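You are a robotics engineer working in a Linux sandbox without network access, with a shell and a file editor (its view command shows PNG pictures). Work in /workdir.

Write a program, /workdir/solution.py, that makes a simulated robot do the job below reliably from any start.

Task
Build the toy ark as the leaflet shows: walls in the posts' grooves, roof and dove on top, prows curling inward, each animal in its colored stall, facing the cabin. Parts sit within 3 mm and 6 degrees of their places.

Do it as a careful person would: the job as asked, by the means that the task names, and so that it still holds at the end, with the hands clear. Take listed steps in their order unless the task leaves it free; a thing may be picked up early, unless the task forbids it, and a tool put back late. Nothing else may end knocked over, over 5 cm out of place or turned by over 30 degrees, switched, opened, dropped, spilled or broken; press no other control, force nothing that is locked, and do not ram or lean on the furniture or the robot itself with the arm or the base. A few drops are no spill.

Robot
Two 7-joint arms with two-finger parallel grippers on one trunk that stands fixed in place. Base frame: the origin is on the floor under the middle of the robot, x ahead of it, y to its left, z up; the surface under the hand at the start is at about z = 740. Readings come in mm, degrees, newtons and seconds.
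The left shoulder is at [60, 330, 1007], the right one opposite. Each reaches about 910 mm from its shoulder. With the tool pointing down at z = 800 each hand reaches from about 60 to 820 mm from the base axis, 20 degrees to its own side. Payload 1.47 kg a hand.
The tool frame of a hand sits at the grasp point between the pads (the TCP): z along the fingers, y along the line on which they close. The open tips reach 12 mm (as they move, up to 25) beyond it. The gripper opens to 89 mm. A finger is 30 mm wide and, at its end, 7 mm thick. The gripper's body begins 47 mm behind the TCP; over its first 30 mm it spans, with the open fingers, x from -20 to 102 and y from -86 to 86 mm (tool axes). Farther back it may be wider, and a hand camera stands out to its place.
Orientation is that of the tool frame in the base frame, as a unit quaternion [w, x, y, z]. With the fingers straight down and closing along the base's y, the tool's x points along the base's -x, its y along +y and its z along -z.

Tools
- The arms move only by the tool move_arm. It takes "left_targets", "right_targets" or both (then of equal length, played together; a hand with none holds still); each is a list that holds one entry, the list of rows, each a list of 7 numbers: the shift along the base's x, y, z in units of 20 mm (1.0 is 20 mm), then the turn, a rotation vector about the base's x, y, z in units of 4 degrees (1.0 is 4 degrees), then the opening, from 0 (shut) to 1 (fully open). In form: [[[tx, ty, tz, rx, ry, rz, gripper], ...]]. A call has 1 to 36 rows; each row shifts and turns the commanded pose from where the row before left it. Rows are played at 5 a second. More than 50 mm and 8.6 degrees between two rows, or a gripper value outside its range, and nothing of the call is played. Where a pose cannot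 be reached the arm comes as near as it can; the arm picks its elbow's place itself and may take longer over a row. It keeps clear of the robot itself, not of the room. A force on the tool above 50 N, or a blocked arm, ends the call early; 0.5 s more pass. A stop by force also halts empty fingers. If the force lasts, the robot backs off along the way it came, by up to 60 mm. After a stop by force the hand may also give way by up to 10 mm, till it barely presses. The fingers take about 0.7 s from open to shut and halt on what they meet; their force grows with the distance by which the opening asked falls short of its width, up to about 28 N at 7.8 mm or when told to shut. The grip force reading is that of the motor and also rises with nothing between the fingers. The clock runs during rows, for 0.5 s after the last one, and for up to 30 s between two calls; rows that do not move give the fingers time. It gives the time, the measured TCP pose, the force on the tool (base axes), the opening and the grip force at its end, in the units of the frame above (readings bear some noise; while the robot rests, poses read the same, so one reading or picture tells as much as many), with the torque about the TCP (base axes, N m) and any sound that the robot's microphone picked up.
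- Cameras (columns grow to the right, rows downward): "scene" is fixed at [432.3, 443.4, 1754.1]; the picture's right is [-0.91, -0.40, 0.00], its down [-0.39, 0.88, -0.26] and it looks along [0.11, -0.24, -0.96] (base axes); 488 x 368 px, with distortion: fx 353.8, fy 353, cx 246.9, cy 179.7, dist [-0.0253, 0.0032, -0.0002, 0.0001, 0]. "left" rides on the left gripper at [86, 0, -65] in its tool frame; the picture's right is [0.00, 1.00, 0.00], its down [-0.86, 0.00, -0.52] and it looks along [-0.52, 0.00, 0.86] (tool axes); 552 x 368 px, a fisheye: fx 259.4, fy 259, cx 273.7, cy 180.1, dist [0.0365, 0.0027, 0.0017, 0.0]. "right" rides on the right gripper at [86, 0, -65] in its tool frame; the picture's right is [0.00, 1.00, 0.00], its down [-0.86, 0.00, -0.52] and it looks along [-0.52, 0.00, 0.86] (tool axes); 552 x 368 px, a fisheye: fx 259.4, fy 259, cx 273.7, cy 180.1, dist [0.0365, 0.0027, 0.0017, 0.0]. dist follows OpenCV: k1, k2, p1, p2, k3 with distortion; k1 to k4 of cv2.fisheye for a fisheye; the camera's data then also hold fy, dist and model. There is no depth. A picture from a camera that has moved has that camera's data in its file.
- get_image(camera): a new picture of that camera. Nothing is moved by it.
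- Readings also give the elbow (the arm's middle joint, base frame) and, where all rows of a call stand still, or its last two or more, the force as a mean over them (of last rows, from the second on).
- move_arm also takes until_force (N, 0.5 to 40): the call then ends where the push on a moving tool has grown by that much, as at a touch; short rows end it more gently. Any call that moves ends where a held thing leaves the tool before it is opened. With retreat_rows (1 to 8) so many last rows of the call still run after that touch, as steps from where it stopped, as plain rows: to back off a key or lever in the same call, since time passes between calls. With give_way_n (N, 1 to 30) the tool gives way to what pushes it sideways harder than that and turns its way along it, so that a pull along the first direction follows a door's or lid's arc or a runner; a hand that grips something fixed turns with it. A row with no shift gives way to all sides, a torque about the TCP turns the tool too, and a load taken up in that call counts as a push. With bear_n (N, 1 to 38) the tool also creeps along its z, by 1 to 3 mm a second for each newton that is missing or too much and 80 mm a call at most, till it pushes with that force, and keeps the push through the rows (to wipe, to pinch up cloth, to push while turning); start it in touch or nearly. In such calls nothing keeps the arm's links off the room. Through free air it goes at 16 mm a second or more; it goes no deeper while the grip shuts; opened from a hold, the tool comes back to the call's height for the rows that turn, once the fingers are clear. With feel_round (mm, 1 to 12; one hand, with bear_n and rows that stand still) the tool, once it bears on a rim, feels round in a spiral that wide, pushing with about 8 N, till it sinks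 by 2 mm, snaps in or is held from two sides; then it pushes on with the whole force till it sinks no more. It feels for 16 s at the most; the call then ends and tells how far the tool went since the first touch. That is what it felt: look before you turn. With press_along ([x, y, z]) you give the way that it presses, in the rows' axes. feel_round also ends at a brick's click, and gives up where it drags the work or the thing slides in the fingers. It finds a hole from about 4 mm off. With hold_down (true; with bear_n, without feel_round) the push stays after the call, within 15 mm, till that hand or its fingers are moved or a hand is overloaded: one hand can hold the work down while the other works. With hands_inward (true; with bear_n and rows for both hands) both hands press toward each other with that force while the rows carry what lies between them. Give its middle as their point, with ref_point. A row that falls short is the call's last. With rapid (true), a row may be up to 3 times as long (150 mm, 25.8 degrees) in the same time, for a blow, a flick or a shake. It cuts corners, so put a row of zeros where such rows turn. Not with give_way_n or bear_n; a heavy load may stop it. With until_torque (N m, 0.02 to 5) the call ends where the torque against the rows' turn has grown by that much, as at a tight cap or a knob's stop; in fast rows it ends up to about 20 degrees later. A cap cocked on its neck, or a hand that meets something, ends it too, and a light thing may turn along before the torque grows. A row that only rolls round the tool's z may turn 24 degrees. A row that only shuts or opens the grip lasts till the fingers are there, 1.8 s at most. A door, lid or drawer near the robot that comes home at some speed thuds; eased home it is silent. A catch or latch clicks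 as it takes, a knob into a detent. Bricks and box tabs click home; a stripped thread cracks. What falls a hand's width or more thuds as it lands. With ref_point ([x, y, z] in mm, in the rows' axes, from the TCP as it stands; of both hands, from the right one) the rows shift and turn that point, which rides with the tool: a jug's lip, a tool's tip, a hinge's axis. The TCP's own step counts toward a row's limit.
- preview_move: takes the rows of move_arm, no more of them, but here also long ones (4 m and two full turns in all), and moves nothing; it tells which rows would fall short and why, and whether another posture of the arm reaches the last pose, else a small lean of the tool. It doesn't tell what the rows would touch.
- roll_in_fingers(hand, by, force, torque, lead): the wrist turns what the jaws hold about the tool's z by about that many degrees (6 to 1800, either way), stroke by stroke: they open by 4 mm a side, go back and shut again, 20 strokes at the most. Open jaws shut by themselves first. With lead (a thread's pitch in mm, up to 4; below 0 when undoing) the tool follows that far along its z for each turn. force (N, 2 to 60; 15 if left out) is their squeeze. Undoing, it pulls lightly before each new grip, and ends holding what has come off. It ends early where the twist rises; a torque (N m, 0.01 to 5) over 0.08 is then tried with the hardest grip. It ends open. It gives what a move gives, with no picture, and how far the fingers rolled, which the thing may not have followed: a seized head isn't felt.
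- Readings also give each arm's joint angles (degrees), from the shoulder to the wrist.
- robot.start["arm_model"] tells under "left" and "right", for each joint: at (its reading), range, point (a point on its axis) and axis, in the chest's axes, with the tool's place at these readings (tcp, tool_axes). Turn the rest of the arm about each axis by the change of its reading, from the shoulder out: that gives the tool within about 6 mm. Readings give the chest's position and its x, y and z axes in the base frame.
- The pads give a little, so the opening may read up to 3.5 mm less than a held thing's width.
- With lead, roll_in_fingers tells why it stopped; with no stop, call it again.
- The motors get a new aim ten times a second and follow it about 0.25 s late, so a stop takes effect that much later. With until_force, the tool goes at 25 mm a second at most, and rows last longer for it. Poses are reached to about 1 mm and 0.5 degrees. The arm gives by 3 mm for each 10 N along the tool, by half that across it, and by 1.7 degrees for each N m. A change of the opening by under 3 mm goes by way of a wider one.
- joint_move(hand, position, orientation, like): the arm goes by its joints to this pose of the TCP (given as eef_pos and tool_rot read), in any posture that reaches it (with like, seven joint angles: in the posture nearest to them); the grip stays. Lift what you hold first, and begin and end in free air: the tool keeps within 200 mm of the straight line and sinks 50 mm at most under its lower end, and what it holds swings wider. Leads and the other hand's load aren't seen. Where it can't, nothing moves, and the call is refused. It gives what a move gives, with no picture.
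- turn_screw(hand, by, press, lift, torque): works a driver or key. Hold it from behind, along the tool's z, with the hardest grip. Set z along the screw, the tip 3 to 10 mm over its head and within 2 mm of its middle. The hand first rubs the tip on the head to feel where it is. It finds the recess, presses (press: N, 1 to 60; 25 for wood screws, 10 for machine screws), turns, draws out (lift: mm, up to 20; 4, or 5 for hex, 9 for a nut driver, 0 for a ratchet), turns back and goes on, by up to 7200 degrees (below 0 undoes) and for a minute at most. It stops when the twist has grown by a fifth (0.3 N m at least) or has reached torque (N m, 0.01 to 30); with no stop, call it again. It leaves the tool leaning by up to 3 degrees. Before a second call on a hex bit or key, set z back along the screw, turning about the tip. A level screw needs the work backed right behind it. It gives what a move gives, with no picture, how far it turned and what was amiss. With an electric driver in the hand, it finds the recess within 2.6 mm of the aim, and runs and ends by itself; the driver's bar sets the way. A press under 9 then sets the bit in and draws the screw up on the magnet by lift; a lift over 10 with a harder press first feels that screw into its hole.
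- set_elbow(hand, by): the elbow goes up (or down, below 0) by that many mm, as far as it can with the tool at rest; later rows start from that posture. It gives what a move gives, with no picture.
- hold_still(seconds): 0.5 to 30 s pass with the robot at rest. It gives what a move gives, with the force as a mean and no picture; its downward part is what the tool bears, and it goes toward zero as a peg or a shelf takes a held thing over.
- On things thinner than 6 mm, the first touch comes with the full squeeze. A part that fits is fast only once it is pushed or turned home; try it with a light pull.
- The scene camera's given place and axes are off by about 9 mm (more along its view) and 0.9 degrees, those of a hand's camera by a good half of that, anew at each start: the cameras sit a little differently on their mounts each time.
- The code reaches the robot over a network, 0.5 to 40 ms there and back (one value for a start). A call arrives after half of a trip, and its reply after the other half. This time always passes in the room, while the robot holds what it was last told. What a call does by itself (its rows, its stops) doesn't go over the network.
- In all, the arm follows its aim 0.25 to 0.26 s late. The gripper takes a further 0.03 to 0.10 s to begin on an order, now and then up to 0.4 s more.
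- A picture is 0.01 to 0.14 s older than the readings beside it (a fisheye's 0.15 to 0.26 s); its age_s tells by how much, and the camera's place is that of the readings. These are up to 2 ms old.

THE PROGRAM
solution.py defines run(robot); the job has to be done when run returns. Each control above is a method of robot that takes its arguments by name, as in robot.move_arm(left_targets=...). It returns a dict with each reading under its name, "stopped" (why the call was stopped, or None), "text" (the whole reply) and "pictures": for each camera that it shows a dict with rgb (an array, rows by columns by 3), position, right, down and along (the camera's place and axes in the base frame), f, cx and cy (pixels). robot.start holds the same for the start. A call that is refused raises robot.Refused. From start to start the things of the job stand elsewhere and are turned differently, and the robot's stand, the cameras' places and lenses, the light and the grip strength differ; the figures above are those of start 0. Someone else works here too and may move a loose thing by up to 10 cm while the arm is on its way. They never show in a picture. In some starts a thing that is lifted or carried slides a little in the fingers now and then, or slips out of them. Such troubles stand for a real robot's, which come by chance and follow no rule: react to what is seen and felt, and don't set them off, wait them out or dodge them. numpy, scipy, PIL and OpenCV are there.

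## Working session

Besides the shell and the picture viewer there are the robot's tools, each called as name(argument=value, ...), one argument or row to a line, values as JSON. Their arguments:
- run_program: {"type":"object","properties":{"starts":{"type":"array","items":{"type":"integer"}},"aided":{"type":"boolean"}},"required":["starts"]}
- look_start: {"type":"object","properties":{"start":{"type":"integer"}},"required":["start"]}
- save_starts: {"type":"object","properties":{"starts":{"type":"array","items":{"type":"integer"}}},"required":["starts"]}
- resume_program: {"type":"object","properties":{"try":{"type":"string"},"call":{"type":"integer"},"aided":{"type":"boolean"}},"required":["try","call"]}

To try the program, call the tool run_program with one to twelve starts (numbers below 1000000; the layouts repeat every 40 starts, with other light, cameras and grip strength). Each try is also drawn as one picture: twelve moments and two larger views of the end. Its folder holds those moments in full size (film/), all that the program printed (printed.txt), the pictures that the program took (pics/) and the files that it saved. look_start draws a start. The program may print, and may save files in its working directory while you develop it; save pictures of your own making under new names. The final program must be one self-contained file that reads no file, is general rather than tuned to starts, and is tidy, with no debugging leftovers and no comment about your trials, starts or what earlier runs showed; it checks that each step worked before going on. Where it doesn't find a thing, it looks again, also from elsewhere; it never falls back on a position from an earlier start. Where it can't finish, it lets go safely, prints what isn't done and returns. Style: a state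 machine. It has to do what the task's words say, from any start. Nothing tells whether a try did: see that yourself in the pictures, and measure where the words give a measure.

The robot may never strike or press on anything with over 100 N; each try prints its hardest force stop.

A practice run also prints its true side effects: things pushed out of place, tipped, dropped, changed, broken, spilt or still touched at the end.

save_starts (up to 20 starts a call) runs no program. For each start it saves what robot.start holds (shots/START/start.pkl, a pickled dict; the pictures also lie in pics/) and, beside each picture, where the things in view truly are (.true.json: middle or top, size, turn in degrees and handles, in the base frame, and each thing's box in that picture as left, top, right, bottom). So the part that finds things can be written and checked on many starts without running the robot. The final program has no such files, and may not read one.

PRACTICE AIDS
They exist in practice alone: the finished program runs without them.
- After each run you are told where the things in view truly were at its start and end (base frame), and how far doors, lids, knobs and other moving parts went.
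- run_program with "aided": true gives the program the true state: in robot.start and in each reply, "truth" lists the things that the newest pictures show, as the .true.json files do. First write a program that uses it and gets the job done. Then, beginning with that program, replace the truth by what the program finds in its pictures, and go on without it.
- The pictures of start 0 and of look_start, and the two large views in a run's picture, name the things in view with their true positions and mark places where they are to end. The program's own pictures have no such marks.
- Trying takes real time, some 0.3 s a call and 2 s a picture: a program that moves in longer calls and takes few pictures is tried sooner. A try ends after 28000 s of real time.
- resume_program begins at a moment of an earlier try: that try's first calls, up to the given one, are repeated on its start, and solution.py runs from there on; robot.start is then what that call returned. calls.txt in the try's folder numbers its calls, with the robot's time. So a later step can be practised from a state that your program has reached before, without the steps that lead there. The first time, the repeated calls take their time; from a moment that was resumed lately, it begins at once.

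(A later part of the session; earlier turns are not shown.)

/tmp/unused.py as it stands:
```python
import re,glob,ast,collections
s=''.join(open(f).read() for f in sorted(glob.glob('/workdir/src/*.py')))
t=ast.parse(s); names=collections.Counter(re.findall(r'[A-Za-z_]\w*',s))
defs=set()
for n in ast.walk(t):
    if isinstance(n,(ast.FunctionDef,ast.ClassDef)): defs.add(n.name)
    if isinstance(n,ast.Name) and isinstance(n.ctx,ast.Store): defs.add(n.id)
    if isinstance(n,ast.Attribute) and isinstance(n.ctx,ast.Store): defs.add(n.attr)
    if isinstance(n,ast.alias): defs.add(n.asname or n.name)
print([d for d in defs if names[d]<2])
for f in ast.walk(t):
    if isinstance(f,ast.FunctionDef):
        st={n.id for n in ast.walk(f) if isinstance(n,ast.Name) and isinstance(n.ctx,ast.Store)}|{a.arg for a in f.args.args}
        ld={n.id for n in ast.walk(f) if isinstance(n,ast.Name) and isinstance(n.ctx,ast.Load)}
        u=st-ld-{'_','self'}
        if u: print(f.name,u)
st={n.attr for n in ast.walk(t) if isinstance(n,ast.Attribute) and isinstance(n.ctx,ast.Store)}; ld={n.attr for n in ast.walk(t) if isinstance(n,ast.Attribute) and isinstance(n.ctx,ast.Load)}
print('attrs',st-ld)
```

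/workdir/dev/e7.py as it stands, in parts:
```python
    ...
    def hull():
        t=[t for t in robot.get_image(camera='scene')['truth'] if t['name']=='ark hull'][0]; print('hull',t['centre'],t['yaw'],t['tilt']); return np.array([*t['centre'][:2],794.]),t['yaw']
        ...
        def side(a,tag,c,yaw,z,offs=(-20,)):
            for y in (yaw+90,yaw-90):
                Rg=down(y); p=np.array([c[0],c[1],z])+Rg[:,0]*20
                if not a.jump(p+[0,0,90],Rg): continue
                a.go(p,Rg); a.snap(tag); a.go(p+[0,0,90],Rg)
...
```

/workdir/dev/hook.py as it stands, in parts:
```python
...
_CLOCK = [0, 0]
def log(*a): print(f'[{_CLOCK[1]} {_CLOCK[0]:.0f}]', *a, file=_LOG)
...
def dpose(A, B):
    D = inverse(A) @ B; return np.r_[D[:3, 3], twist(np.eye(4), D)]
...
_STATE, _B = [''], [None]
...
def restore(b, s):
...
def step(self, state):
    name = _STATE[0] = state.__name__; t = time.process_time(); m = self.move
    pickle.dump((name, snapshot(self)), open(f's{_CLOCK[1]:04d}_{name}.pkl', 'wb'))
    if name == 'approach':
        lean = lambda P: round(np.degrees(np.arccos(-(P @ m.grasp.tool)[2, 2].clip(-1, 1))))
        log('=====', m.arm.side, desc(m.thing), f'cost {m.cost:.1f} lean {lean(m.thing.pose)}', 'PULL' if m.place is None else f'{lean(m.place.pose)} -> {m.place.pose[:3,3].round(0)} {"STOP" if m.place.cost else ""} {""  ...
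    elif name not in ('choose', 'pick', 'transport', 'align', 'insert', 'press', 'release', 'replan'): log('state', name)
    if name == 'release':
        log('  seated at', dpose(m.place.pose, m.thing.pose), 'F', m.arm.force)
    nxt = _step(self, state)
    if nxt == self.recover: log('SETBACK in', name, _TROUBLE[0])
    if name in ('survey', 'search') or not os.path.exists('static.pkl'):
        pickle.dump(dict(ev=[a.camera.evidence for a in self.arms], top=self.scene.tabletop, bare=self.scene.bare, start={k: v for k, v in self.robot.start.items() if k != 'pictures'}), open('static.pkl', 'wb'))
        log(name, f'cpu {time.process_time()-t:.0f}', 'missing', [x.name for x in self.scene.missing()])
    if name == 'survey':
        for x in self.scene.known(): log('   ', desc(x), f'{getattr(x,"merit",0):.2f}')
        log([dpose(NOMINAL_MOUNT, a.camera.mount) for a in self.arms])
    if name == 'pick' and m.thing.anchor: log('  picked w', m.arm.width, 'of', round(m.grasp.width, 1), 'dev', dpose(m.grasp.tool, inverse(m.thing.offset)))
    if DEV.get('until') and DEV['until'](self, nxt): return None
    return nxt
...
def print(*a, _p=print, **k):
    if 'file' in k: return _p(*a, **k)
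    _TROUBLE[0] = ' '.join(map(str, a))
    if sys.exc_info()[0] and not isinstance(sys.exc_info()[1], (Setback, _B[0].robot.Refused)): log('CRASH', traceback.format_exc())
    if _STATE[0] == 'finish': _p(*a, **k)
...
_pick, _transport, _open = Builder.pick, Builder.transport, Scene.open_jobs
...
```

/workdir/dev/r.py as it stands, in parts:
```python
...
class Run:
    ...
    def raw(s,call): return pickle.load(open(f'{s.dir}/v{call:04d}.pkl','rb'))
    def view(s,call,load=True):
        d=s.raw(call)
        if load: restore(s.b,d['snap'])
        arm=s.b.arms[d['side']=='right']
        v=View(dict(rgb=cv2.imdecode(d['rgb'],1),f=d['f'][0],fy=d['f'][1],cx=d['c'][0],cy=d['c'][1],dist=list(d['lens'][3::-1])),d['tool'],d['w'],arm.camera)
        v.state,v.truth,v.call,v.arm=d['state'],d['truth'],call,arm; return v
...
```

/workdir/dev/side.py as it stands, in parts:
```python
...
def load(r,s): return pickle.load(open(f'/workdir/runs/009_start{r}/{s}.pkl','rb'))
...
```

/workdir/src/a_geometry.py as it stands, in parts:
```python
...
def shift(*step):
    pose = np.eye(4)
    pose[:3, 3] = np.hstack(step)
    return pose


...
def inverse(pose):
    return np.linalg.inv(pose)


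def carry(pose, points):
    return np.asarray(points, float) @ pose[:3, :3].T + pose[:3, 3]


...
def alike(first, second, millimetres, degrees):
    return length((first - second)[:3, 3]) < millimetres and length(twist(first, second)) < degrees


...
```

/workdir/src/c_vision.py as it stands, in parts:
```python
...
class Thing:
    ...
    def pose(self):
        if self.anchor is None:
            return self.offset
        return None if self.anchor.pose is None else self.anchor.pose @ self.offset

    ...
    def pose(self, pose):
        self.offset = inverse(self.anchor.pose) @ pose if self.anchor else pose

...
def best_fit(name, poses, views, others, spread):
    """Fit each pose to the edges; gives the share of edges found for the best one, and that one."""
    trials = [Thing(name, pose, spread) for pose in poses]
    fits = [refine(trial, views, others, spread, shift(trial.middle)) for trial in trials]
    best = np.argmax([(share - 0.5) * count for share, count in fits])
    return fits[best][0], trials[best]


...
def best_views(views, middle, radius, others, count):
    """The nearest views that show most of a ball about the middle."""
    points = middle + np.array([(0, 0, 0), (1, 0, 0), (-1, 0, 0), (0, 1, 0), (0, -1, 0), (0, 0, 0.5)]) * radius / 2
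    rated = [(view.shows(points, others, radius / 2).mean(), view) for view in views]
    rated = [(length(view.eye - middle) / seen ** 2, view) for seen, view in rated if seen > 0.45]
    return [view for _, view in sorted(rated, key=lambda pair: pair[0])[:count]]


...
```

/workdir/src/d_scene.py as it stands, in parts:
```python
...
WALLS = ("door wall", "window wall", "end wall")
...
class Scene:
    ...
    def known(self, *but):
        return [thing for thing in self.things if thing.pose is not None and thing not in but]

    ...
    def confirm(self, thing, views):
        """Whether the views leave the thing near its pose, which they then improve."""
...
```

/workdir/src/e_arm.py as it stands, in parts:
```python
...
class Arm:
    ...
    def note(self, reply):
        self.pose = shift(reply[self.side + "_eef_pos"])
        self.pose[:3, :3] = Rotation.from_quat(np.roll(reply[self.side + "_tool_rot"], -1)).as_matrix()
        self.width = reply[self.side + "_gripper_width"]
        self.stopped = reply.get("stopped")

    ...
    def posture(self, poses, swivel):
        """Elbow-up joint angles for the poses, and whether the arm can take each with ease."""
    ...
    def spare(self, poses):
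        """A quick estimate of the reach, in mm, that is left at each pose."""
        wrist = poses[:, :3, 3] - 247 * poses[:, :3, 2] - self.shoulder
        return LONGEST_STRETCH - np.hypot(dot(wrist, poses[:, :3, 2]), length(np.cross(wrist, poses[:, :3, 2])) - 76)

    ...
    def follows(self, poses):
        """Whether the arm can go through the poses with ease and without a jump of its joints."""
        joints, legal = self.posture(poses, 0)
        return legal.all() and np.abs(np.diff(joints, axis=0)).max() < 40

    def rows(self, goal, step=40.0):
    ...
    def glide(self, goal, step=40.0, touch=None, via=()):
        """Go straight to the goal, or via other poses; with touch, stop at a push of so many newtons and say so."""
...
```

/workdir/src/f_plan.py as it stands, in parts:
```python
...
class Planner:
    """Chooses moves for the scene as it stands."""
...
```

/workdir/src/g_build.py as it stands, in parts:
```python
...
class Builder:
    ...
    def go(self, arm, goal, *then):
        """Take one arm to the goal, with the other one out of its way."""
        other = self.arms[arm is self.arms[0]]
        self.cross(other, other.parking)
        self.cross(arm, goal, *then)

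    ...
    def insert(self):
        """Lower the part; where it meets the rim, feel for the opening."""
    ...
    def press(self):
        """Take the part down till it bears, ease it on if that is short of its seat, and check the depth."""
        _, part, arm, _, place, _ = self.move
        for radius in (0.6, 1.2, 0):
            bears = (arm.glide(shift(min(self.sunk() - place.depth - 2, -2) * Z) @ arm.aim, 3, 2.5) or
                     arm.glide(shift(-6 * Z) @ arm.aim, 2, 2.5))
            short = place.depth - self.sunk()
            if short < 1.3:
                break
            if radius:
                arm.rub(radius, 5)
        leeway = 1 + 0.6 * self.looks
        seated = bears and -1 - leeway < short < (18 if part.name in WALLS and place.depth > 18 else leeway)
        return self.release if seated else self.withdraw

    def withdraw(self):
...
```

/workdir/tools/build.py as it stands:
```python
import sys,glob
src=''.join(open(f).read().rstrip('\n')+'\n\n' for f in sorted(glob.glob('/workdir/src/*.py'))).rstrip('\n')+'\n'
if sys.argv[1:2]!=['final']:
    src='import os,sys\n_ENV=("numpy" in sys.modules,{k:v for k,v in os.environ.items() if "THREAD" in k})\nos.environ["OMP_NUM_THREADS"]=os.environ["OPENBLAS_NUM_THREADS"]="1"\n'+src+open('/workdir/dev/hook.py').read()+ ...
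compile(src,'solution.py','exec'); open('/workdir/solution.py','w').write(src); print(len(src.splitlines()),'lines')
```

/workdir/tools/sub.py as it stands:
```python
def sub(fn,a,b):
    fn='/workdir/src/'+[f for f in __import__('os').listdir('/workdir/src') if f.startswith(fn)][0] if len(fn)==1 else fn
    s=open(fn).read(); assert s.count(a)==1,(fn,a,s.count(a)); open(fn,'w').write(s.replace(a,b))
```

```bash
cd /workdir; cat dev/r.py; cat > /tmp/dovem.py <<'E'
import sys; sys.path.insert(0,'/workdir/dev')
from r import *
for d in sorted(glob.glob('/workdir/runs/02[67]_*')):
    R=Run(d.split('/')[-1]); S=R.S; cs=[c for c in R.calls if R.raw(c)['state']=='inspect'][:8]
    if len(cs)<6: continue
    V=[R.view(c) for c in cs]; roof,dove=S.parts[-2:]
    if not(roof.job and dove.job): continue
    S.confirm(S.hull,V); out=[]
    for p in(roof,dove):
        near=best_views(V,p.middle,p.model.radius,S.known(p),8); sh,b=best_fit(p.name,[p.pose],near,S.known(p),(2,2,.1,.3,.3,1) if p is roof else (2,2,.2,3,3,3))
        out.append((carry(b.pose,[0,0,45 if p is roof else 10])-S.hull.middle)[:2].round(1))
    H=S.hull.pose.copy()
    fn=sorted(glob.glob(d+'/s*_release.pkl'))[-1]; st,snap=pickle.load(open(fn,'rb')); restore(R.b,snap); m=R.b.move
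    print(d[-7:],m.thing.name,'roof before',(carry(roof.pose,[0,0,45])-S.hull.middle)[:2].round(1),'hand says',(carry(m.thing.pose,[0,0,7])-S.hull.middle)[:2].round(1),'final roof',out[0],'dove',out[1],'hull moved',(H-S.hull.pose)[:2,3].round(1))
E
python /tmp/dovem.py
```

```text
# offline access to a run's pickles
import os,sys
os.environ["OMP_NUM_THREADS"]=os.environ["OPENBLAS_NUM_THREADS"]="1"
exec(open('/workdir/dev/h.py').read())
_h=open('/workdir/dev/hook.py').read()
exec(_h[_h.index('def dpose'):_h.index('class Spy')]); exec(_h[_h.index('def _ref'):_h.index('_step = ')])
class _R:
    Refused=RuntimeError
class Run:
    def __init__(s,name):
        s.dir=f'/workdir/runs/{name}'; s.st=pickle.load(open(s.dir+'/static.pkl','rb')); r=_R(); r.start=s.st['start']
        s.b=Builder(r); s.S=s.b.scene
        for a,e in zip(s.b.arms,s.st['ev']): setev(a.camera,e)
        s.S.tabletop,s.S.bare=s.st['top'],s.st['bare']
        s.calls=sorted(int(f[-8:-4]) for f in glob.glob(s.dir+'/v*.pkl'))
    def raw(s,call): return pickle.load(open(f'{s.dir}/v{call:04d}.pkl','rb'))
    def view(s,call,load=True):
        d=s.raw(call)
        if load: restore(s.b,d['snap'])
        arm=s.b.arms[d['side']=='right']
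        v=View(dict(rgb=cv2.imdecode(d['rgb'],1),f=d['f'][0],fy=d['f'][1],cx=d['c'][0],cy=d['c'][1],dist=list(d['lens'][3::-1])),d['tool'],d['w'],arm.camera)
        v.state,v.truth,v.call,v.arm=d['state'],d['truth'],call,arm; return v
    def state(s,call,name=''):
        fn=max(glob.glob(f'{s.dir}/s{call:04d}_{name}*'),key=os.path.getmtime); n,snap=pickle.load(open(fn,'rb')); restore(s.b,snap); return n
    def each(s,state):
        for c in s.calls:
            if s.raw(c)['state']==state: yield s.view(c)
def true_of(v,thing):
    c=[t for t in map(truth_thing,v.truth or []) if t and t.name==thing.name]
    c=[t for t in c if length(t.middle-thing.middle)<25]
    return min(c,key=lambda t:length(t.middle-thing.middle)) if c else None
start44 giraffe roof before [ 1.4 -0.2] hand says [-197.5   -9.8] final roof [ 1.7 -0.9] dove [ 1.4 -0.5] hull moved [-0.1  0.2]
start50 dove roof before [1.3 0.2] hand says [ 1.5 -0.5] final roof [ 1.7 -0.9] dove [ 1.3 -0.5] hull moved [0.2 0.2]
start52 dove roof before [-0.  -0.4] hand says [ 1.3 -1.9] final roof [ 1.4 -1.6] dove [ 1.7 -1.6] hull moved [-0.7 -0.6]
start53 elephant roof before [ 0.4 -0. ] hand says [-20.3 -96.1] final roof [ 0. -1.] dove [-0.3 -0.3] hull moved [-0.9  0.6]
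start54 dove roof before [0.5 0.8] hand says [0.9 1.4] final roof [0.8 0.8] dove [0.5 0.9] hull moved [-0.4 -0.1]
start55 elephant roof before [ 1.7 -1. ] hand says [ 20.9 -95.6] final roof [ 2.6 -0.4] dove [2.7 0.1] hull moved [-0.  0.]
start56 elephant roof before [ 0.9 -0.1] hand says [-25.1 -94.2] final roof [ 2.1 -0.3] dove [ 2. -0.] hull moved [-0.5  0.3]
start58 dove roof before [-0.5 -1.2] hand says [-0.8 -1.3] final roof [-0.5 -1.3] dove [-0.7 -1.1] hull moved [0.1 0. ]
start59 dove roof before [ 0.3 -0.1] hand says [ 0.2 -0.2] final roof [-0.   0.3] dove [-0.1  0.1] hull moved [0.3 0. ]
start60 elephant roof before [ 0.1 -1.1] hand says [ -70.  -254.6] final roof [ 0.6 -1. ] dove [ 0.5 -0.8] hull moved [-0.  0.]
start61 giraffe roof before [ 0.1 -0.3] hand says [20.  96.4] final roof [ 0.  -1.2] dove [-0.3 -0.7] hull moved [0.1 0.3]
start63 dove roof before [0.8 0.2] hand says [ 1.1 -0.2] final roof [ 0.7 -0. ] dove [ 0.6 -0.2] hull moved [0.1 0. ]
start47 dove roof before [ 0.9 -1.1] hand says [ 0.8 -0.5] final roof [ 0.7 -1.1] dove [ 0.7 -0.5] hull moved [0.1 0.3]
start51 dove roof before [ 0.1 -0.4] hand says [ 0.8 -0.1] final roof [0.2 0.3] dove [ 0.3 -0.1] hull moved [ 0.2 -0.3]
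start57 dove roof before [1.  0.4] hand says [1.4 0.2] final roof [2.3 0.5] dove [2.4 0.9] hull moved [-1.   0.1]
start68 dove roof before [ 0.1 -0.1] hand says [1.  1.1] final roof [1.5 1.4] dove [2.  1.3] hull moved [-0.7 -0.2]
start69 dove roof before [ 1.1 -0.3] hand says [0.4 0.5] final roof [ 1.1 -0.4] dove [ 0.8 -0.1] hull moved [-0.2  0.7]
start71 dove roof before [1.2 0.5] hand says [ 1.8 -1.1] final roof [ 2.2 -0. ] dove [ 2.  -0.7] hull moved [-0.6 -0.3]
start73 dove roof before [1.2 0.7] hand says [1.9 0.9] final roof [1.5 0.5] dove [1.2 0.4] hull moved [ 0.5 -0.2]
start74 dove roof before [1.6 0.1] hand says [2.4 1.1] final roof [2.3 0.9] dove [2.3 1.6] hull moved [0.  0.1]
start77 dove roof before [ 2.5 -0.2] hand says [ 2.3 -0.1] final roof [ 2.  -0.4] dove [1.9 0.3] hull moved [ 0.2 -0.3]
start78 dove roof before [ 0.2 -0.9] hand says [ 0.8 -1.5] final roof [-0.1 -1. ] dove [-0.1 -1.2] hull moved [0.6 0.1]
```

```bash
cd /workdir; python - <<'E'
exec(open('tools/sub.py').read())
sub('g','''        seated = bears and -1 - leeway < short < (18 if part.name in WALLS and place.depth > 18 else leeway)
        return self.release if seated else self.withdraw
''','''        if not (bears and -1 - leeway < short < (18 if part.name in WALLS and place.depth > 18 else leeway)):
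            return self.withdraw
        return self.centre if place.anchor in self.scene.parts else self.release

    def centre(self):
        """The roof has play between the walls: draw it to their middle by the dove, before that is let go."""
        _, dove, arm, _, place, _ = self.move
        arm.glide(shift((self.scene.hull.pose - dove.pose)[:2, 3], 1) @ arm.aim, 1.5, 3)
        place.anchor.pose = shift((dove.pose - place.pose)[:2, 3], 0) @ place.anchor.pose
        return self.release
''')
E
cat >> dev/hook.py <<'E'
_road = Planner.low_road
def low_road(self, arm, part, goal, *then):
    t = time.process_time(); r = _road(self, arm, part, goal, *then)
    low = [carry(p @ part.offset, part.model.corners)[:, 2].min() - self.scene.table for p in r]
    log('  ROAD', _STATE[0], part.name, len(r), f'max {max(low):.0f} mean {np.mean(low):.0f}' if r else 'FALLBACK', f'cpu {time.process_time()-t:.1f}'); return r
Planner.low_road = low_road
E
sed -i "s/    if name == 'release':\$/    if name in ('release', 'centre'):/" dev/hook.py
cat > /tmp/cfg3.py <<'E'
DEV['until']=lambda b,n: _CLOCK[0]>2300
E
python tools/build.py "$(cat /tmp/cfg3.py)"; python /tmp/unused.py; awk 'length>120' src/*.py; cat dev/dry.py
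```

```text
2260 lines
[]
attrs set()
exec(open('/workdir/dev/h.py').read())
if os.environ.get('HH'): HANDY_HULL=float(os.environ['HH'])
def fake_scene(st):
    if os.path.exists(f'/workdir/dev/scene{st}.pkl') and st not in(26,35):
        S,V=load_scene(st); S.map_table(V)
        if not S.missing(): return S
    S=Scene(); rng=np.random.default_rng(st)
    for t in truth_of(st):
        x=[x for x in S.missing() if x.name==t.name][0]; x.pose=t.pose
    door=[x for x in S.parts if x.name=='door wall'][0]; pr=[x for x in S.parts if x.name=='prow']
    S.rack.pose=shift(door.pose[0,3],door.pose[1,3]+19,740); S.rack.model=MODELS['rack']
    S.holder.pose=shift((pr[0].pose[:2,3]+pr[1].pose[:2,3])/2,740)
    far=max([t.middle[0] for t in S.loose() if abs(t.middle[1]-S.hull.middle[1])<230]+[0])
    S.leaflet.pose=shift(max(S.hull.pose[0,3]+130,far+30),S.hull.pose[1,3],740)
    c=Layer.cells(); front=S.rack.pose[0,3]-265
    S.bare=np.minimum.reduce([c[:,0]-front,S.rack.pose[1,3]+100-c[:,1],c[:,1]-S.holder.pose[1,3]+70]).clip(0).reshape(Layer.SHAPE)
    for x in S.missing():
        while True:
            T=Thing(x.name,flat(rng.uniform(front+20,front+220),rng.uniform(S.holder.pose[1,3]-80,S.rack.pose[1,3]+40),740,rng.uniform(0,360)))
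            if all(separation(T,o)>22 and length((T.middle-o.middle)[:2])>45 for o in S.known()) and (S.known()[0].model.distance(carry(inverse(S.hull.pose),T.middle[None]))>20) and all(o.model.distance(carry(inverse(o.pose),[T.pose[:3,3]+[0,0,12]]))[0]>20 for o in S.known()): break
        x.pose=T.pose
    return S
def topview(S,fn):
    im=np.dstack([(S.bare*3).clip(0,60)]*3).astype('u1'); im=cv2.resize(im,None,fx=5,fy=5,interpolation=0)
    for t in S.known():
        for p in carry(t.pose,t.model.cloud): cv2.circle(im,tuple((p[:2]-Layer.CORNER).astype(int)[::-1].tolist()),1,COLS[t.model.paint].tolist())
    save(fn,im[::-1,::-1])
def why(S,arms,job):
    P=Planner(S,arms); print('WHY',job.name,desc(S.hull)); topview(S,'/workdir/view/a.png')
    for part in [p for p in S.loose() if p.name==job.name]:
        for seat in S.seats(job):
            st=Place(part.pose); sq=len(P.options(part,st,seat,True)[0])>0; G,c=P.options(part,st,seat,sq); a=P.rate(part,st,G); b=P.rate(part,seat,G)
            print(desc(part),'pick',np.isfinite(a).sum(1),a.min(1),'seat',np.isfinite(b).sum(1),b.min(1),'both',np.isfinite(c).sum(1),c.min(1))
            for r,k in list(zip(*np.unravel_index(np.argsort(c,None)[:4],c.shape))):
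                if np.isfinite(c[r,k]):
                    for pl in (st,seat):
                        t=pl.pose@G[k].tool; J,ok=arms[r].posture([t,shift(0,0,pl.rise)@t],0); print('    ',r,c[r,k].round(1),t[:3,3],t[:3,2],J.round(0).tolist(),ok)
def dry(st,verbose=False):
    S=fake_scene(st)
    for p in S.parts: p.play=IN_SLOT if p.name in WALLS+('prow',) else ON_LEVEL
    arms=[Arm(FakeRobot(st),s) for s in('left','right')]; out=[]; t=time.process_time(); x0=S.hull.pose[0,3]; n=0
    rng=np.random.default_rng(st+int(os.environ.get('SEED',0))); FALL=os.environ.get('FALL','').split(',')
    for job in JOBS:
        fell=False
        if job.name in FALL or FALL==['all']:
            T=[p for p in S.loose() if p.name==job.name][0]; R=T.model.rests; deck=os.environ.get('DECK'); old=T.pose
            for _ in range(3000):
                r=rng.integers(1,len(R)) if rng.random()<.3 and job.name not in WALLS else rng.integers(1,3 if job.name!='post' else 5)
                xy=carry(S.hull.pose,[rng.uniform(-170,170),rng.uniform(-55,55),DECK]) if deck else np.r_[rng.uniform(460,680),rng.uniform(-250,350),740]
                T.pose=flat(*xy,rng.uniform(0,360))@R[r]; pts=carry(T.pose,T.model.cloud)
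                if deck and (abs((inverse(S.hull.pose)@np.r_[xy,1])[0])<60 and job.name!='post' or S.hull.model.distance(carry(inverse(S.hull.pose),xy[None]-3*Z))[0]>-2): continue
                if all(o.model.distance(carry(inverse(o.pose),pts+Z*.6),3).min()>(.3 if o is S.hull else 1) for o in S.known(T)): fell=True; break
            else: T.pose=old
            if fell: out.append(f'| {job.name} r{r} {xy[:2].round()}:')
        for k in range(16):
            if any(p.name in job.needs for p in S.loose()): out.append(f'SKIP:{job.name}'); break
            m=Planner(S,arms).next_move(S.ready_jobs()[0] if job in S.open_jobs() and not any(o.startswith('FAIL') for o in out) else job)
            if os.environ.get('WHY') and (m is None or k==4 and job.name!="post"): why(S,arms,job); return
            if m is None: out.append(f'FAIL:{job.name}'); break
            T=m.thing; lean=lambda P:round(np.degrees(np.arccos(-(P@m.grasp.tool)[2,2].clip(-1,1))))
            if m.pull is not None:
                hook=(T.pose@m.grasp.tool@[0,0,25,1])[:3]-T.middle; tq=np.cross(hook,m.pull)[2]; c2=(120 if T.name=='hull' else 45)**2; e=tq/length(m.pull)
                f=(1-6/length(m.pull))/(1+e*e/c2); new=moved(T.pose,T.middle,[(*m.pull[:2]*f,np.degrees(tq*f/c2))])[0]
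                out.append(f'draw-{T.name[0]}{m.arm.side[0]}{lean(T.pose)}'); T.pose=new; continue
            txt=f'{T.name[:3]}{m.arm.side[0].upper()}{lean(T.pose)}/{lean(m.place.pose)}({m.cost:.0f})'+('' if m.grasp.square else 'ROUGH')
            T.moves+=1; T.anchor=T.job=None; T.pose=m.place.pose; n+=1
            if not m.place.cost:
                S.settle()
                if verbose or fell or m.cost>6: out.append(txt)
                if T.job is job: break
                continue
            out.append('>'+txt+('@slot' if m.place.anchor else '')+('' if T.pose[2,2]>.9 else '@lie'))
        else: out.append(f'LOOP:{job.name}')
    print(st,f'hull {x0:.0f}>{S.hull.pose[0,3]:.0f},{S.hull.pose[1,3]:.0f} n={n} {time.process_time()-t:.0f}s',' '.join(out),flush=True)
if __name__=='__main__':
    for st in map(int,sys.argv[1:]): dry(st,len(sys.argv)<4)
```

```bash
cd /workdir; cat > /tmp/roadm.py <<'E'
import sys; sys.path.insert(0,'/workdir/dev')
from r import *
tot=Counter()
for d in sorted(glob.glob('/workdir/runs/02[67]_*'))[int(sys.argv[1])::int(sys.argv[2])]:
    R=Run(d.split('/')[-1]); S=R.S; out=[]
    for fn in sorted(glob.glob(d+'/s*_transport.pkl')):
        st,snap=pickle.load(open(fn,'rb'))
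        try: restore(R.b,snap)
        except Exception as e: continue
        _,part,arm,_,place,_=R.b.move
        if part.anchor is not arm: continue
        tool=place.pose@inverse(part.offset); goal=shift(place.rise*Z)@tool; t=time.process_time()
        if alike(arm.aim,goal,1,1): continue
        r=Planner(S,R.b.arms).low_road(arm,part,goal,tool); t=time.process_time()-t
        low=[carry(p@part.offset,part.model.corners)[:,2].min()-S.table for p in r]
        out.append(f'{part.name[:3]}{arm.side[0]}:'+(f'{len(r)}/{max(low):.0f}' if r else 'NO')+(f'({t:.1f}s)' if t>1 else '')); tot[bool(r)]+=1
    print(d[-7:],' '.join(out),flush=True)
print(tot)
E
python /tmp/roadm.py 0 3
```

```text
start44 sher:29/105 posr:26/105 posr:15/110 posl:15/105 posr:16/150 winl:NO dool:NO endl:NO endl:11/146 eler:7/144 elel:28/65 eler:40/151 girl:12/148 girl:31/151 lior:NO lior:14/150 sher:NO sher:37/147 pror:11/105 pror:28/152 roor:16/183 dovr:27/219 girl:41/184 girl:41/195 shel:41/120 girl:41/195 girl:41/194(1.0s)
start53 posl:13/105 posl:41/105 posl:13/105 posl:28/144 winl:17/151 dool:NO endl:NO endl:NO elel:13/149 eler:22/145 girl:NO(1.0s) girl:15/152 girl:11/190 liol:17/151 liol:13/113 shel:36/152 shel:12/112 pror:12/105 prol:28/151 roor:NO dovl:NO elel:NO eler:40/186 lior:40/139 elel:NO elel:NO elel:NO eler:40/184 eler:40/186 eler:40/184
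start56 elel:24/189 lior:NO posl:20/105 posl:41/105 posl:13/105 posl:29/105 winl:17/151 dool:NO endl:NO endl:NO elel:33/151 elel:14/149 girl:17/151 girl:18/150 lior:NO lior:15/113 shel:11/112 shel:19/152 shel:20/209 pror:11/105 prol:27/150 roor:19/183 dovr:18/219 elel:14/192 eler:41/183 liol:14/113 eler:NO eler:41/185 eler:41/183 eler:41/185
start60 posl:53/110 posl:NO posl:13/105 posl:22/135 winl:16/150 dool:NO endl:NO endl:NO elel:20/151 elel:19/206 elel:NO elel:19/206 girl:30/144 girl:13/204 girl:33/151 liol:34/152 liol:NO shel:13/112 shel:20/151 pror:11/105 prol:29/152 prol:39/196 prol:23/215 prol:23/214 prol:29/149 prol:16/197 roor:44/66 rool:40/183 dovl:23/219 girl:41/201(1.2s) elel:15/186
start43 sher:24/66 girl:13/73 shel:16/65 girr:17/143 girr:17/141 posr:37/105 posl:NO posr:36/105 posl:NO posr:29/144 eler:13/149 elel:17/73 eler:40/152 girl:NO girr:40/151 girr:20/190 lior:33/152 lior:21/153 shel:40/153 shel:40/112 pror:9/105 pror:28/148
start57 girr:27/65 posr:40/105 posl:12/105 posl:25/105 posl:25/142 winl:NO dool:NO endl:NO endl:NO eler:29/144 elel:31/98 eler:40/152 girl:40/149 girl:10/144 lior:21/113 lior:27/113 shel:10/153 shel:NO pror:10/105 pror:30/149 roor:22/183 dovr:13/219
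start69 posl:NO posl:52/105 posl:15/105 posl:8/182 posl:16/148 posl:8/182 winl:18/151 dool:NO endl:NO endl:NO eler:37/144 eler:6/151 eler:9/209 girl:24/145 girl:33/150 girl:16/228 girl:22/202 girl:21/210 girl:18/231 girl:22/212 girl:42/151 girl:10/195 lior:20/118 lior:31/151 shel:29/113 shel:23/153 shel:10/202 pror:11/105 prol:29/149 roor:40/183 dovl:36/219
start74 sher:16/80 posl:48/105 posl:53/105 posl:12/105 posl:18/144 winl:NO dool:NO endl:NO endl:NO eler:37/144 elel:NO girl:43/152 girl:23/151 girl:10/181 lior:31/151 lior:8/148 lior:10/206 shel:39/144 shel:40/117 pror:11/105 prol:30/150 roor:16/183 roor:17/183 dovl:13/219
Counter({True: 173, False: 44})
```

```bash
cd /workdir; cat > /tmp/roadw.py <<'E'
import sys; sys.path.insert(0,'/workdir/dev')
from r import *
def follows(self, poses):
    J,ok=self.posture(poses,0); good=ok.all() and np.abs(np.diff(J,axis=0)).max()<40
    if not good:
        P=np.array(poses); print(NAME,''.join('.' if o else 'X' for o in ok),'jump',np.abs(np.diff(J,axis=0)).max().round(), 'spare',self.spare(P).min().round(), 'bad',J[~ok][0].round() if (~ok).any() else '',P[~ok][0][:3,3].round() if (~ok).any() else '')
    return good
Arm.follows=follows
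for d in sorted(glob.glob('/workdir/runs/02[67]_*'))[int(sys.argv[1])::int(sys.argv[2])]:
    R=Run(d.split('/')[-1]); S=R.S; out=[]
    for fn in sorted(glob.glob(d+'/s*_transport.pkl')):
        st,snap=pickle.load(open(fn,'rb'))
        restore(R.b,snap)
        _,part,arm,_,place,_=R.b.move
        if part.anchor is not arm: continue
        tool=place.pose@inverse(part.offset); goal=shift(place.rise*Z)@tool; NAME=part.name+' '+arm.side
        if alike(arm.aim,goal,1,1): continue
        r=Planner(S,R.b.arms).low_road(arm,part,goal,tool)
print(R.b.arms[0].ranges.T)
E
python /tmp/roadw.py 1 5
```

```text
post left XXX......................... jump 9.0 spare 16.0 bad [ 11.  24.   0.  98.  -2.  70. 173.] [574. 236. 880.]
window wall left XXXXX........................................ jump 9.0 spare 10.0 bad [   0.   17.    0.  127.   -3.    1. -177.] [666. 322. 883.]
door wall left XX......................................... jump 12.0 spare 31.0 bad [   8.   24.    0.  105.   -3.   40. -170.] [657. 246. 873.]
end wall left XXX................. jump 11.0 spare 24.0 bad [   4.   19.    0.  115.   -5.   22. -171.] [670. 284. 882.]
lion right XXX......................................... jump 8.0 spare 52.0 bad [   7.   10.    0.  126.   -0.   44. -178.] [ 529. -273.  847.]
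dove right XX................ jump 12.0 spare 12.0 bad [  13.   13.    0.  119.    2.   60. -174.] [ 494. -223.  856.]
lion right ...................XXXX jump 9.0 spare 6.0 bad [   4.   29.    0.   98.    3.   86. -171.] [ 497. -283.  850.]
door wall left XX................ jump 13.0 spare 71.0 bad [-11.  36.   0.  83.  -0.  62. 169.] [675. 445. 869.]
end wall left XX...................................................... jump 13.0 spare 36.0 bad [ -7.  35.   0.  85.   0.  61. 173.] [675. 408. 869.]
end wall left .....................................................XXX jump 13.0 spare 65.0 bad [  13.   31.    0.   78.   -0.   71. -170.] [664. 192. 948.]
lion right XX............................................. jump 9.0 spare 11.0 bad [  37.   23.    0.  107.   -0.   50. -171.] [499.   4. 847.]
elephant right .........................................X.. jump 29.0 spare -9.0 bad [ 27.  61.   0.  23.  10.  90. 120.] [678.  37. 979.]
window wall left XXXX............... jump 13.0 spare 6.0 bad [  2.  17.   0. 127.   8.   0. 174.] [667. 323. 883.]
door wall left XX......................................... jump 12.0 spare 35.0 bad [   8.   24.    0.  106.   -2.   39. -171.] [658. 246. 871.]
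end wall left XXXX................ jump 11.0 spare 35.0 bad [   4.   19.    0.  116.   -3.   21. -173.] [669. 286. 882.]
post left XXX............................ jump 9.0 spare 47.0 bad [   5.   14.    0.  114.   -0.   51. -178.] [574. 284. 877.]
post left XXXX............................. jump 15.0 spare 284.0 bad [ 37.  17.   0. 127. -83.   8. -87.] [480. -33. 840.]
window wall left XXX................ jump 14.0 spare -1.0 bad [ -4.  19.   0. 115.   5.  22. 172.] [670. 373. 882.]
door wall left XXX......................................... jump 13.0 spare 16.0 bad [   3.   31.    0.   91.    0.   59. -177.] [661. 297. 870.]
end wall left .X............... jump 11.0 spare 36.0 bad [   7.   19.    0.  115.   -7.   23. -167.] [670. 258. 893.]
end wall left XXXXXXX......... jump 14.0 spare 7.0 bad [  -0.   34.    0.   87.   -1.   60. -180.] [675. 334. 869.]
elephant right XXX............................................ jump 8.0 spare 34.0 bad [  31.   22.    0.  108.   -0.   50. -179.] [528. -48. 849.]
window wall left XX................. jump 14.0 spare 5.0 bad [ -9.  24.   0. 106.   3.  39. 169.] [657. 421. 872.]
door wall left XXXX............. jump 13.0 spare 42.0 bad [ -1.  34.   0.  87.  -1.  60. 180.] [676. 346. 869.]
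end wall left XXX..................................................... jump 13.0 spare 32.0 bad [ -5.  25.   0. 102.   1.  42. 174.] [672. 384. 881.]
end wall left XXXXXXX...... jump 13.0 spare 32.0 bad [   2.   34.    0.   86.   -0.   60. -177.] [675. 308. 869.]
elephant left ................X.. jump 20.0 spare -8.0 bad [ 32.  61.   0.  28.  -0.  90. -58.] [652. -44. 934.]
[[-175. -116. -175.   -3. -175.  -95. -175.]
 [ 175.  118.  175.  181.  175.  178.  175.]]
```

```bash
cd /workdir; python - <<'E'
import pickle
s=pickle.load(open('shots/0/start.pkl','rb')); print([k for k in s])
E
head -c 1500 runs/030_start100/calls.txt; grep -rn "preview" dev/*.py | head
```

```text
['stopped', 'text', 'clock', 'left_eef_pos', 'left_tool_rot', 'left_force', 'left_wrist_torque', 'left_gripper_width', 'left_gripper_force', 'left_joint angles', 'left_elbow', 'right_eef_pos', 'right_tool_rot', 'right_force', 'right_wrist_torque', 'right_gripper_width', 'right_gripper_force', 'right_joint angles', 'right_elbow', 'chest position', 'chest axes', 'pictures', 'arm_model']
1 2.9 s joint_move
2 7.1 s joint_move
3 8.1 s hold_still
4 8.2 s get_image
5 9.5 s joint_move
6 10.5 s hold_still
7 10.6 s get_image
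8 13.4 s joint_move
9 14.4 s hold_still
10 14.4 s get_image
11 16.5 s joint_move
12 17.6 s hold_still
13 17.6 s get_image
14 22.6 s joint_move
15 23.6 s hold_still
16 23.7 s get_image
17 26.6 s joint_move
18 27.7 s hold_still
19 27.7 s get_image
20 30.4 s joint_move
21 31.9 s joint_move
22 32.9 s hold_still
23 32.9 s get_image
24 34.3 s joint_move
25 35.3 s hold_still
26 35.3 s get_image
27 38.1 s joint_move
28 39.2 s hold_still
29 39.2 s get_image
30 41.3 s joint_move
31 42.3 s hold_still
32 42.4 s get_image
33 47.4 s joint_move
34 48.4 s hold_still
35 48.4 s get_image
36 51.4 s joint_move
37 52.4 s hold_still
38 52.5 s get_image
39 59.9 s joint_move
40 62.5 s move_arm
41 63.5 s hold_still
42 63.5 s get_image
43 64.5 s move_arm
44 67.0 s joint_move
45 69.3 s move_arm
46 70.3 s hold_still
47 70.3 s get_image
48 71.3 s move_arm
49 75.4 s joint_move
50 77.8 s move_arm
51 78.8 s hold_still
52 78.8 s get_image
53 79.9 s move_arm
54 82.7 s joint_move
55 84.6 s move_arm
56 85.6 s hold_still
57 85.7 s get_image
58 87.2 s move_arm
59 89.6 s joint_move
60 92.5 s joint_move
61 95.6 s move_arm
62 96.7 s hold_still
63 96.7 s get_image
64 97.7 s move_arm
65 100.1 s joint_move
66 102.4 s move_arm
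67 103.5 s hold_still
68 103.5 s get_image
69 104.5 s move_arm
70 108.5 s joint_move
71 110.8 s move_arm
72 111.9 s hold_still
73 111.9 s get_image
74 112.9 s move_adev/e2.py:17:    o=robot.preview_move(left_targets=[[[20,0,0,0,0,0,1]]]); print(o)
dev/e2.py:18:    o=robot.preview_move(left_targets=[[[5,0,0,0,0,0,1]]]); print(o)
dev/e2.py:19:    o=robot.preview_move(left_targets=[[[5,0,0,0,0,0,1],[0,0,0,0,0,50,1]]]); print(o)
```

```bash
cd /workdir; python - <<'E'
exec(open('tools/sub.py').read())
sub('e','''        self.width = reply[self.side + "_gripper_width"]
''','''        self.width, self.roll = reply[self.side + "_gripper_width"], reply[self.side + "_joint angles"][-1]
''')
sub('e','''        return legal.all() and np.abs(np.diff(joints, axis=0)).max() < 40
''','''        return legal.all() and abs(joints[0, -1] - self.roll) < 60 and np.abs(np.diff(joints, axis=0)).max() < 40
''')
E
cat >> dev/hook.py <<'E'
_note2 = Arm.note
def note2(self, reply): _note2(self, reply); self.J = np.array(reply[self.side + '_joint angles'])
Arm.note = note2
_skim = Arm.skim
def skim(self, road, goal):
    t = _CLOCK[0]; _skim(self, road, goal); log('  SKIM', f'{_CLOCK[0]-t:.0f}s', 'err', dpose(self.aim, self.pose).round(1), 'J', self.J.round(), 'dJ', (self.J - self.posture(self.aim, 0)[0][0]).round())
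Arm.skim = skim
E
python tools/build.py "$(cat /tmp/cfg3.py)"; awk 'length>120' src/*.py
```

```text
2267 lines
```

run_program(
  starts=[84,93,96,80,83,97],
  aided=true,
)

```text
start 84: the program ran to its end; ended at 1640 s after 927 calls; force stops 0; side effects: none; picture: runs/031_start84/film.png
truly, at the start (base frame, mm): ark hull middle [717.0, -65.0, 767.0], turned -90.0 degrees; grooved post middle [523.0, 222.0, 783.0], turned -82.0 degrees; grooved post middle [475.0, 242.0, 783.0], turned -4.0 degrees; grooved post middle [541.0, 304.0, 783.0], turned -2.0 degrees; grooved post middle [549.0, 143.0, 783.0], turned 103.0 degrees; door wall middle [675.0, 246.0, 782.0], turned 0.0 degrees; window wall middle [675.0, 322.0, 782.0], turned 0.0 degrees; end wall middle [675.0, 284.0, 782.0], turned 0.0 degrees; end wall middle [675.0, 208.0, 782.0], turned 0.0 degrees; ark roof middle [843.0, -400.0, 765.0], turned 32.0 degrees; curled prow middle [487.0, -399.0, 781.0], turned -90.0 degrees; curled prow middle [603.0, -399.0, 781.0], turned -90.0 degrees; wooden dove middle [504.0, -461.0, 765.0], turned 98.0 degrees; wooden sheep middle [582.0, -51.0, 759.0], turned -140.0 degrees; wooden sheep middle [628.0, -340.0, 759.0], turned 9.0 degrees; wooden giraffe middle [453.0, -83.0, 780.0], turned -94.0 degrees
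truly, at the end (base frame, mm): ark hull middle [663.0, -66.0, 767.0], turned -86.0 degrees; grooved post middle [630.0, -123.0, 823.0], turned -176.0 degrees; grooved post middle [695.0, -8.0, 823.0], turned 4.0 degrees; grooved post middle [623.0, -13.0, 823.0], turned 94.0 degrees; grooved post middle [702.0, -118.0, 823.0], turned -87.0 degrees; door wall middle [627.0, -68.0, 830.0], turned -87.0 degrees; end wall middle [666.0, -121.0, 830.0], turned 3.0 degrees; ark roof middle [662.0, -65.0, 883.0], turned 94.0 degrees; curled prow middle [674.0, -251.0, 815.0], turned -86.0 degrees; curled prow middle [651.0, 120.0, 815.0], turned 94.0 degrees; wooden dove middle [662.0, -65.0, 919.0], turned -86.0 degrees; wooden sheep middle [675.0, 78.0, 806.0], turned -87.0 degrees; wooden sheep middle [633.0, 75.0, 806.0], turned -86.0 degrees; wooden giraffe middle [636.0, 28.0, 827.0], turned -87.0 degrees; wooden giraffe middle [678.0, 31.0, 827.0], turned -86.0 degrees; wooden elephant middle [648.0, -163.0, 811.0], turned 94.0 degrees

start 93: the program ran to its end; ended at 1481 s after 836 calls; force stops 0; side effects: none; picture: runs/031_start93/film.png
truly, at the start (base frame, mm): ark hull middle [675.0, 150.0, 767.0], turned -90.0 degrees; grooved post middle [429.0, 467.0, 783.0], turned -87.0 degrees; grooved post middle [549.0, 336.0, 783.0], turned -16.0 degrees; grooved post middle [510.0, 542.0, 783.0], turned -9.0 degrees; grooved post middle [549.0, 468.0, 783.0], turned 60.0 degrees; door wall middle [675.0, 446.0, 782.0], turned 0.0 degrees; window wall middle [675.0, 522.0, 782.0], turned 0.0 degrees; end wall middle [675.0, 484.0, 782.0], turned 0.0 degrees; end wall middle [675.0, 408.0, 782.0], turned 0.0 degrees; ark roof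 middle [750.0, -226.0, 765.0], turned -1.0 degrees; curled prow middle [487.0, -199.0, 781.0], turned -90.0 degrees; curled prow middle [603.0, -199.0, 781.0], turned -90.0 degrees; wooden dove middle [522.0, -91.0, 765.0], turned -31.0 degrees; wooden sheep middle [563.0, 391.0, 759.0], turned -15.0 degrees; wooden sheep middle [467.0, 31.0, 759.0], turned 30.0 degrees; wooden giraffe middle [621.0, -91.0, 780.0], turned -138.0 degrees
truly, at the end (base frame, mm): ark hull middle [675.0, 150.0, 767.0], turned -91.0 degrees; grooved post middle [713.0, 204.0, 823.0], turned -1.0 degrees; grooved post middle [710.0, 94.0, 823.0], turned -91.0 degrees; grooved post middle [638.0, 95.0, 823.0], turned 179.0 degrees; grooved post middle [641.0, 206.0, 823.0], turned 89.0 degrees; door wall middle [639.0, 150.0, 830.0], turned -92.0 degrees; end wall middle [674.0, 95.0, 830.0], turned -1.0 degrees; ark roof middle [676.0, 151.0, 883.0], turned 89.0 degrees; curled prow middle [671.0, -36.0, 815.0], turned -92.0 degrees; curled prow middle [680.0, 336.0, 815.0], turned 89.0 degrees; wooden dove middle [676.0, 151.0, 919.0], turned -92.0 degrees; wooden sheep middle [699.0, 293.0, 806.0], turned -91.0 degrees; wooden sheep middle [657.0, 293.0, 806.0], turned -91.0 degrees; wooden giraffe middle [656.0, 246.0, 827.0], turned -91.0 degrees; wooden giraffe middle [698.0, 245.0, 827.0], turned -91.0 degrees; wooden elephant middle [694.0, 54.0, 811.0], turned 89.0 degrees

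start 96: the program ran to its end; ended at 2313 s after 1158 calls; force stops 0; side effects: none; picture: runs/031_start96/film.png
truly, at the start (base frame, mm): ark hull middle [661.0, 136.0, 767.0], turned -92.0 degrees; grooved post middle [474.0, 550.0, 783.0], turned -89.0 degrees; grooved post middle [430.0, 333.0, 783.0], turned -11.0 degrees; grooved post middle [536.0, 519.0, 783.0], turned -24.0 degrees; grooved post middle [456.0, 404.0, 783.0], turned 53.0 degrees; door wall middle [675.0, 446.0, 782.0], turned 0.0 degrees; window wall middle [675.0, 522.0, 782.0], turned 0.0 degrees; end wall middle [675.0, 484.0, 782.0], turned 0.0 degrees; end wall middle [675.0, 408.0, 782.0], turned 0.0 degrees; ark roof middle [794.0, -200.0, 765.0], turned -33.0 degrees; curled prow middle [487.0, -199.0, 781.0], turned -90.0 degrees; curled prow middle [603.0, -199.0, 781.0], turned -90.0 degrees; wooden dove middle [640.0, -256.0, 765.0], turned -93.0 degrees; wooden sheep middle [449.0, 273.0, 759.0], turned -72.0 degrees; wooden sheep middle [579.0, -153.0, 759.0], turned -110.0 degrees; wooden giraffe middle [438.0, -124.0, 780.0], turned -125.0 degrees
truly, at the end (base frame, mm): ark hull middle [662.0, 136.0, 767.0], turned -93.0 degrees; grooved post middle [695.0, 80.0, 823.0], turned -93.0 degrees; grooved post middle [628.0, 193.0, 823.0], turned 87.0 degrees; grooved post middle [701.0, 189.0, 823.0], turned -3.0 degrees; grooved post middle [623.0, 83.0, 823.0], turned 178.0 degrees; door wall middle [626.0, 138.0, 830.0], turned -93.0 degrees; window wall middle [698.0, 135.0, 830.0], turned -93.0 degrees; end wall middle [534.0, 79.0, 743.0], turned 23.0 degrees; end wall middle [659.0, 82.0, 830.0], turned -2.0 degrees; ark roof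 middle [794.0, -200.0, 765.0], turned -33.0 degrees; curled prow middle [479.0, -153.0, 747.0], turned 79.0 degrees; curled prow middle [603.0, -199.0, 781.0], turned -90.0 degrees; wooden dove middle [640.0, -256.0, 765.0], turned -93.0 degrees; wooden sheep middle [690.0, 278.0, 806.0], turned -93.0 degrees; wooden sheep middle [648.0, 280.0, 806.0], turned -93.0 degrees; wooden giraffe middle [687.0, 229.0, 827.0], turned -93.0 degrees

start 80: the program ran to its end; ended at 1187 s after 657 calls; force stops 0; side effects: none; picture: runs/031_start80/film.png
truly, at the start (base frame, mm): ark hull middle [717.0, 163.0, 767.0], turned -86.0 degrees; grooved post middle [526.0, 426.0, 783.0], turned -112.0 degrees; grooved post middle [447.0, 457.0, 783.0], turned 28.0 degrees; grooved post middle [537.0, 522.0, 783.0], turned 14.0 degrees; grooved post middle [543.0, 475.0, 783.0], turned 65.0 degrees; door wall middle [675.0, 446.0, 782.0], turned 0.0 degrees; window wall middle [675.0, 522.0, 782.0], turned 0.0 degrees; end wall middle [675.0, 484.0, 782.0], turned 0.0 degrees; end wall middle [675.0, 408.0, 782.0], turned 0.0 degrees; ark roof middle [772.0, -160.0, 765.0], turned 130.0 degrees; curled prow middle [487.0, -199.0, 781.0], turned -90.0 degrees; curled prow middle [603.0, -199.0, 781.0], turned -90.0 degrees; wooden dove middle [585.0, 21.0, 765.0], turned 42.0 degrees; wooden sheep middle [484.0, 315.0, 759.0], turned -165.0 degrees; wooden sheep middle [479.0, 149.0, 759.0], turned 159.0 degrees; wooden giraffe middle [577.0, 210.0, 780.0], turned -21.0 degrees
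truly, at the end (base frame, mm): ark hull middle [697.0, 161.0, 767.0], turned -90.0 degrees; grooved post middle [733.0, 217.0, 823.0], turned 0.0 degrees; grooved post middle [660.0, 217.0, 823.0], turned 90.0 degrees; grooved post middle [661.0, 106.0, 823.0], turned -180.0 degrees; door wall middle [661.0, 161.0, 830.0], turned -90.0 degrees; ark roof middle [697.0, 161.0, 883.0], turned 90.0 degrees; curled prow middle [696.0, 348.0, 815.0], turned 90.0 degrees; curled prow middle [697.0, -25.0, 815.0], turned -90.0 degrees; wooden dove middle [697.0, 162.0, 919.0], turned -90.0 degrees; wooden sheep middle [675.0, 304.0, 806.0], turned -90.0 degrees; wooden sheep middle [718.0, 304.0, 806.0], turned -90.0 degrees; wooden giraffe middle [675.0, 257.0, 827.0], turned -90.0 degrees; wooden giraffe middle [718.0, 257.0, 827.0], turned -90.0 degrees; wooden elephant middle [675.0, 66.0, 811.0], turned 90.0 degrees; wooden elephant middle [718.0, 65.0, 811.0], turned 90.0 degrees; wooden lion middle [718.0, 18.0, 810.0], turned 90.0 degrees

start 83: the program ran to its end; ended at 1666 s after 933 calls; force stops 0; side effects: none; picture: runs/031_start83/film.png
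truly, at the start (base frame, mm): ark hull middle [727.0, -78.0, 767.0], turned -90.0 degrees; grooved post middle [541.0, 204.0, 783.0], turned -92.0 degrees; grooved post middle [482.0, 251.0, 783.0], turned 14.0 degrees; grooved post middle [552.0, 321.0, 783.0], turned -16.0 degrees; grooved post middle [565.0, 141.0, 783.0], turned 115.0 degrees; door wall middle [725.0, 246.0, 782.0], turned 0.0 degrees; window wall middle [725.0, 322.0, 782.0], turned 0.0 degrees; end wall middle [725.0, 284.0, 782.0], turned 0.0 degrees; end wall middle [725.0, 208.0, 782.0], turned 0.0 degrees; ark roof middle [765.0, -381.0, 765.0], turned -79.0 degrees; curled prow middle [537.0, -399.0, 781.0], turned -90.0 degrees; curled prow middle [653.0, -399.0, 781.0], turned -90.0 degrees; wooden dove middle [638.0, -337.0, 765.0], turned 62.0 degrees; wooden sheep middle [581.0, -229.0, 759.0], turned -161.0 degrees; wooden sheep middle [580.0, -64.0, 759.0], turned 100.0 degrees; wooden giraffe middle [853.0, -6.0, 780.0], turned 112.0 degrees
truly, at the end (base frame, mm): ark hull middle [660.0, -80.0, 767.0], turned -91.0 degrees; grooved post middle [625.0, -24.0, 823.0], turned 89.0 degrees; grooved post middle [697.0, -25.0, 823.0], turned 0.0 degrees; grooved post middle [624.0, -135.0, 823.0], turned 179.0 degrees; grooved post middle [696.0, -135.0, 823.0], turned -91.0 degrees; door wall middle [625.0, -79.0, 830.0], turned -91.0 degrees; end wall middle [660.0, -135.0, 830.0], turned 0.0 degrees; ark roof middle [660.0, -80.0, 883.0], turned 89.0 degrees; curled prow middle [658.0, -266.0, 815.0], turned -90.0 degrees; curled prow middle [663.0, 106.0, 815.0], turned 89.0 degrees; wooden dove middle [660.0, -80.0, 919.0], turned -91.0 degrees; wooden sheep middle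 [683.0, 63.0, 806.0], turned -91.0 degrees; wooden sheep middle [641.0, 63.0, 806.0], turned -91.0 degrees; wooden giraffe middle [683.0, 14.0, 827.0], turned -91.0 degrees; wooden giraffe middle [641.0, 16.0, 827.0], turned -91.0 degrees; wooden elephant middle [638.0, -176.0, 811.0], turned 89.0 degrees

start 97: the program ran to its end; ended at 1555 s after 878 calls; force stops 0; side effects: none; picture: runs/031_start97/film.png
truly, at the start (base frame, mm): ark hull middle [766.0, -13.0, 767.0], turned -94.0 degrees; grooved post middle [480.0, 313.0, 783.0], turned -78.0 degrees; grooved post middle [515.0, 202.0, 783.0], turned 4.0 degrees; grooved post middle [520.0, 365.0, 783.0], turned -14.0 degrees; grooved post middle [587.0, 257.0, 783.0], turned 64.0 degrees; door wall middle [725.0, 296.0, 782.0], turned 0.0 degrees; window wall middle [725.0, 372.0, 782.0], turned 0.0 degrees; end wall middle [725.0, 334.0, 782.0], turned 0.0 degrees; end wall middle [725.0, 258.0, 782.0], turned 0.0 degrees; ark roof middle [874.0, -356.0, 765.0], turned -77.0 degrees; curled prow middle [537.0, -349.0, 781.0], turned -90.0 degrees; curled prow middle [653.0, -349.0, 781.0], turned -90.0 degrees; wooden dove middle [513.0, -190.0, 765.0], turned -109.0 degrees; wooden sheep middle [572.0, -35.0, 759.0], turned -114.0 degrees; wooden sheep middle [614.0, 197.0, 759.0], turned -4.0 degrees; wooden giraffe middle [643.0, 287.0, 780.0], turned -120.0 degrees
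truly, at the end (base frame, mm): ark hull middle [692.0, -14.0, 767.0], turned -89.0 degrees; grooved post middle [728.0, 42.0, 823.0], turned 0.0 degrees; grooved post middle [655.0, 41.0, 823.0], turned 91.0 degrees; grooved post middle [657.0, -69.0, 823.0], turned -179.0 degrees; door wall middle [656.0, -13.0, 830.0], turned -89.0 degrees; ark roof middle [693.0, -13.0, 883.0], turned 91.0 degrees; curled prow middle [691.0, 172.0, 815.0], turned 90.0 degrees; curled prow middle [694.0, -199.0, 815.0], turned -90.0 degrees; wooden dove middle [693.0, -13.0, 919.0], turned -89.0 degrees; wooden sheep middle [712.0, 130.0, 806.0], turned -90.0 degrees; wooden sheep middle [670.0, 129.0, 806.0], turned -90.0 degrees; wooden giraffe middle [671.0, 81.0, 827.0], turned -89.0 degrees; wooden giraffe middle [713.0, 82.0, 827.0], turned -89.0 degrees; wooden elephant middle [672.0, -109.0, 811.0], turned 90.0 degrees; wooden elephant middle [714.0, -108.0, 811.0], turned 91.0 degrees; wooden lion middle [715.0, -156.0, 810.0], turned 90.0 degrees
```

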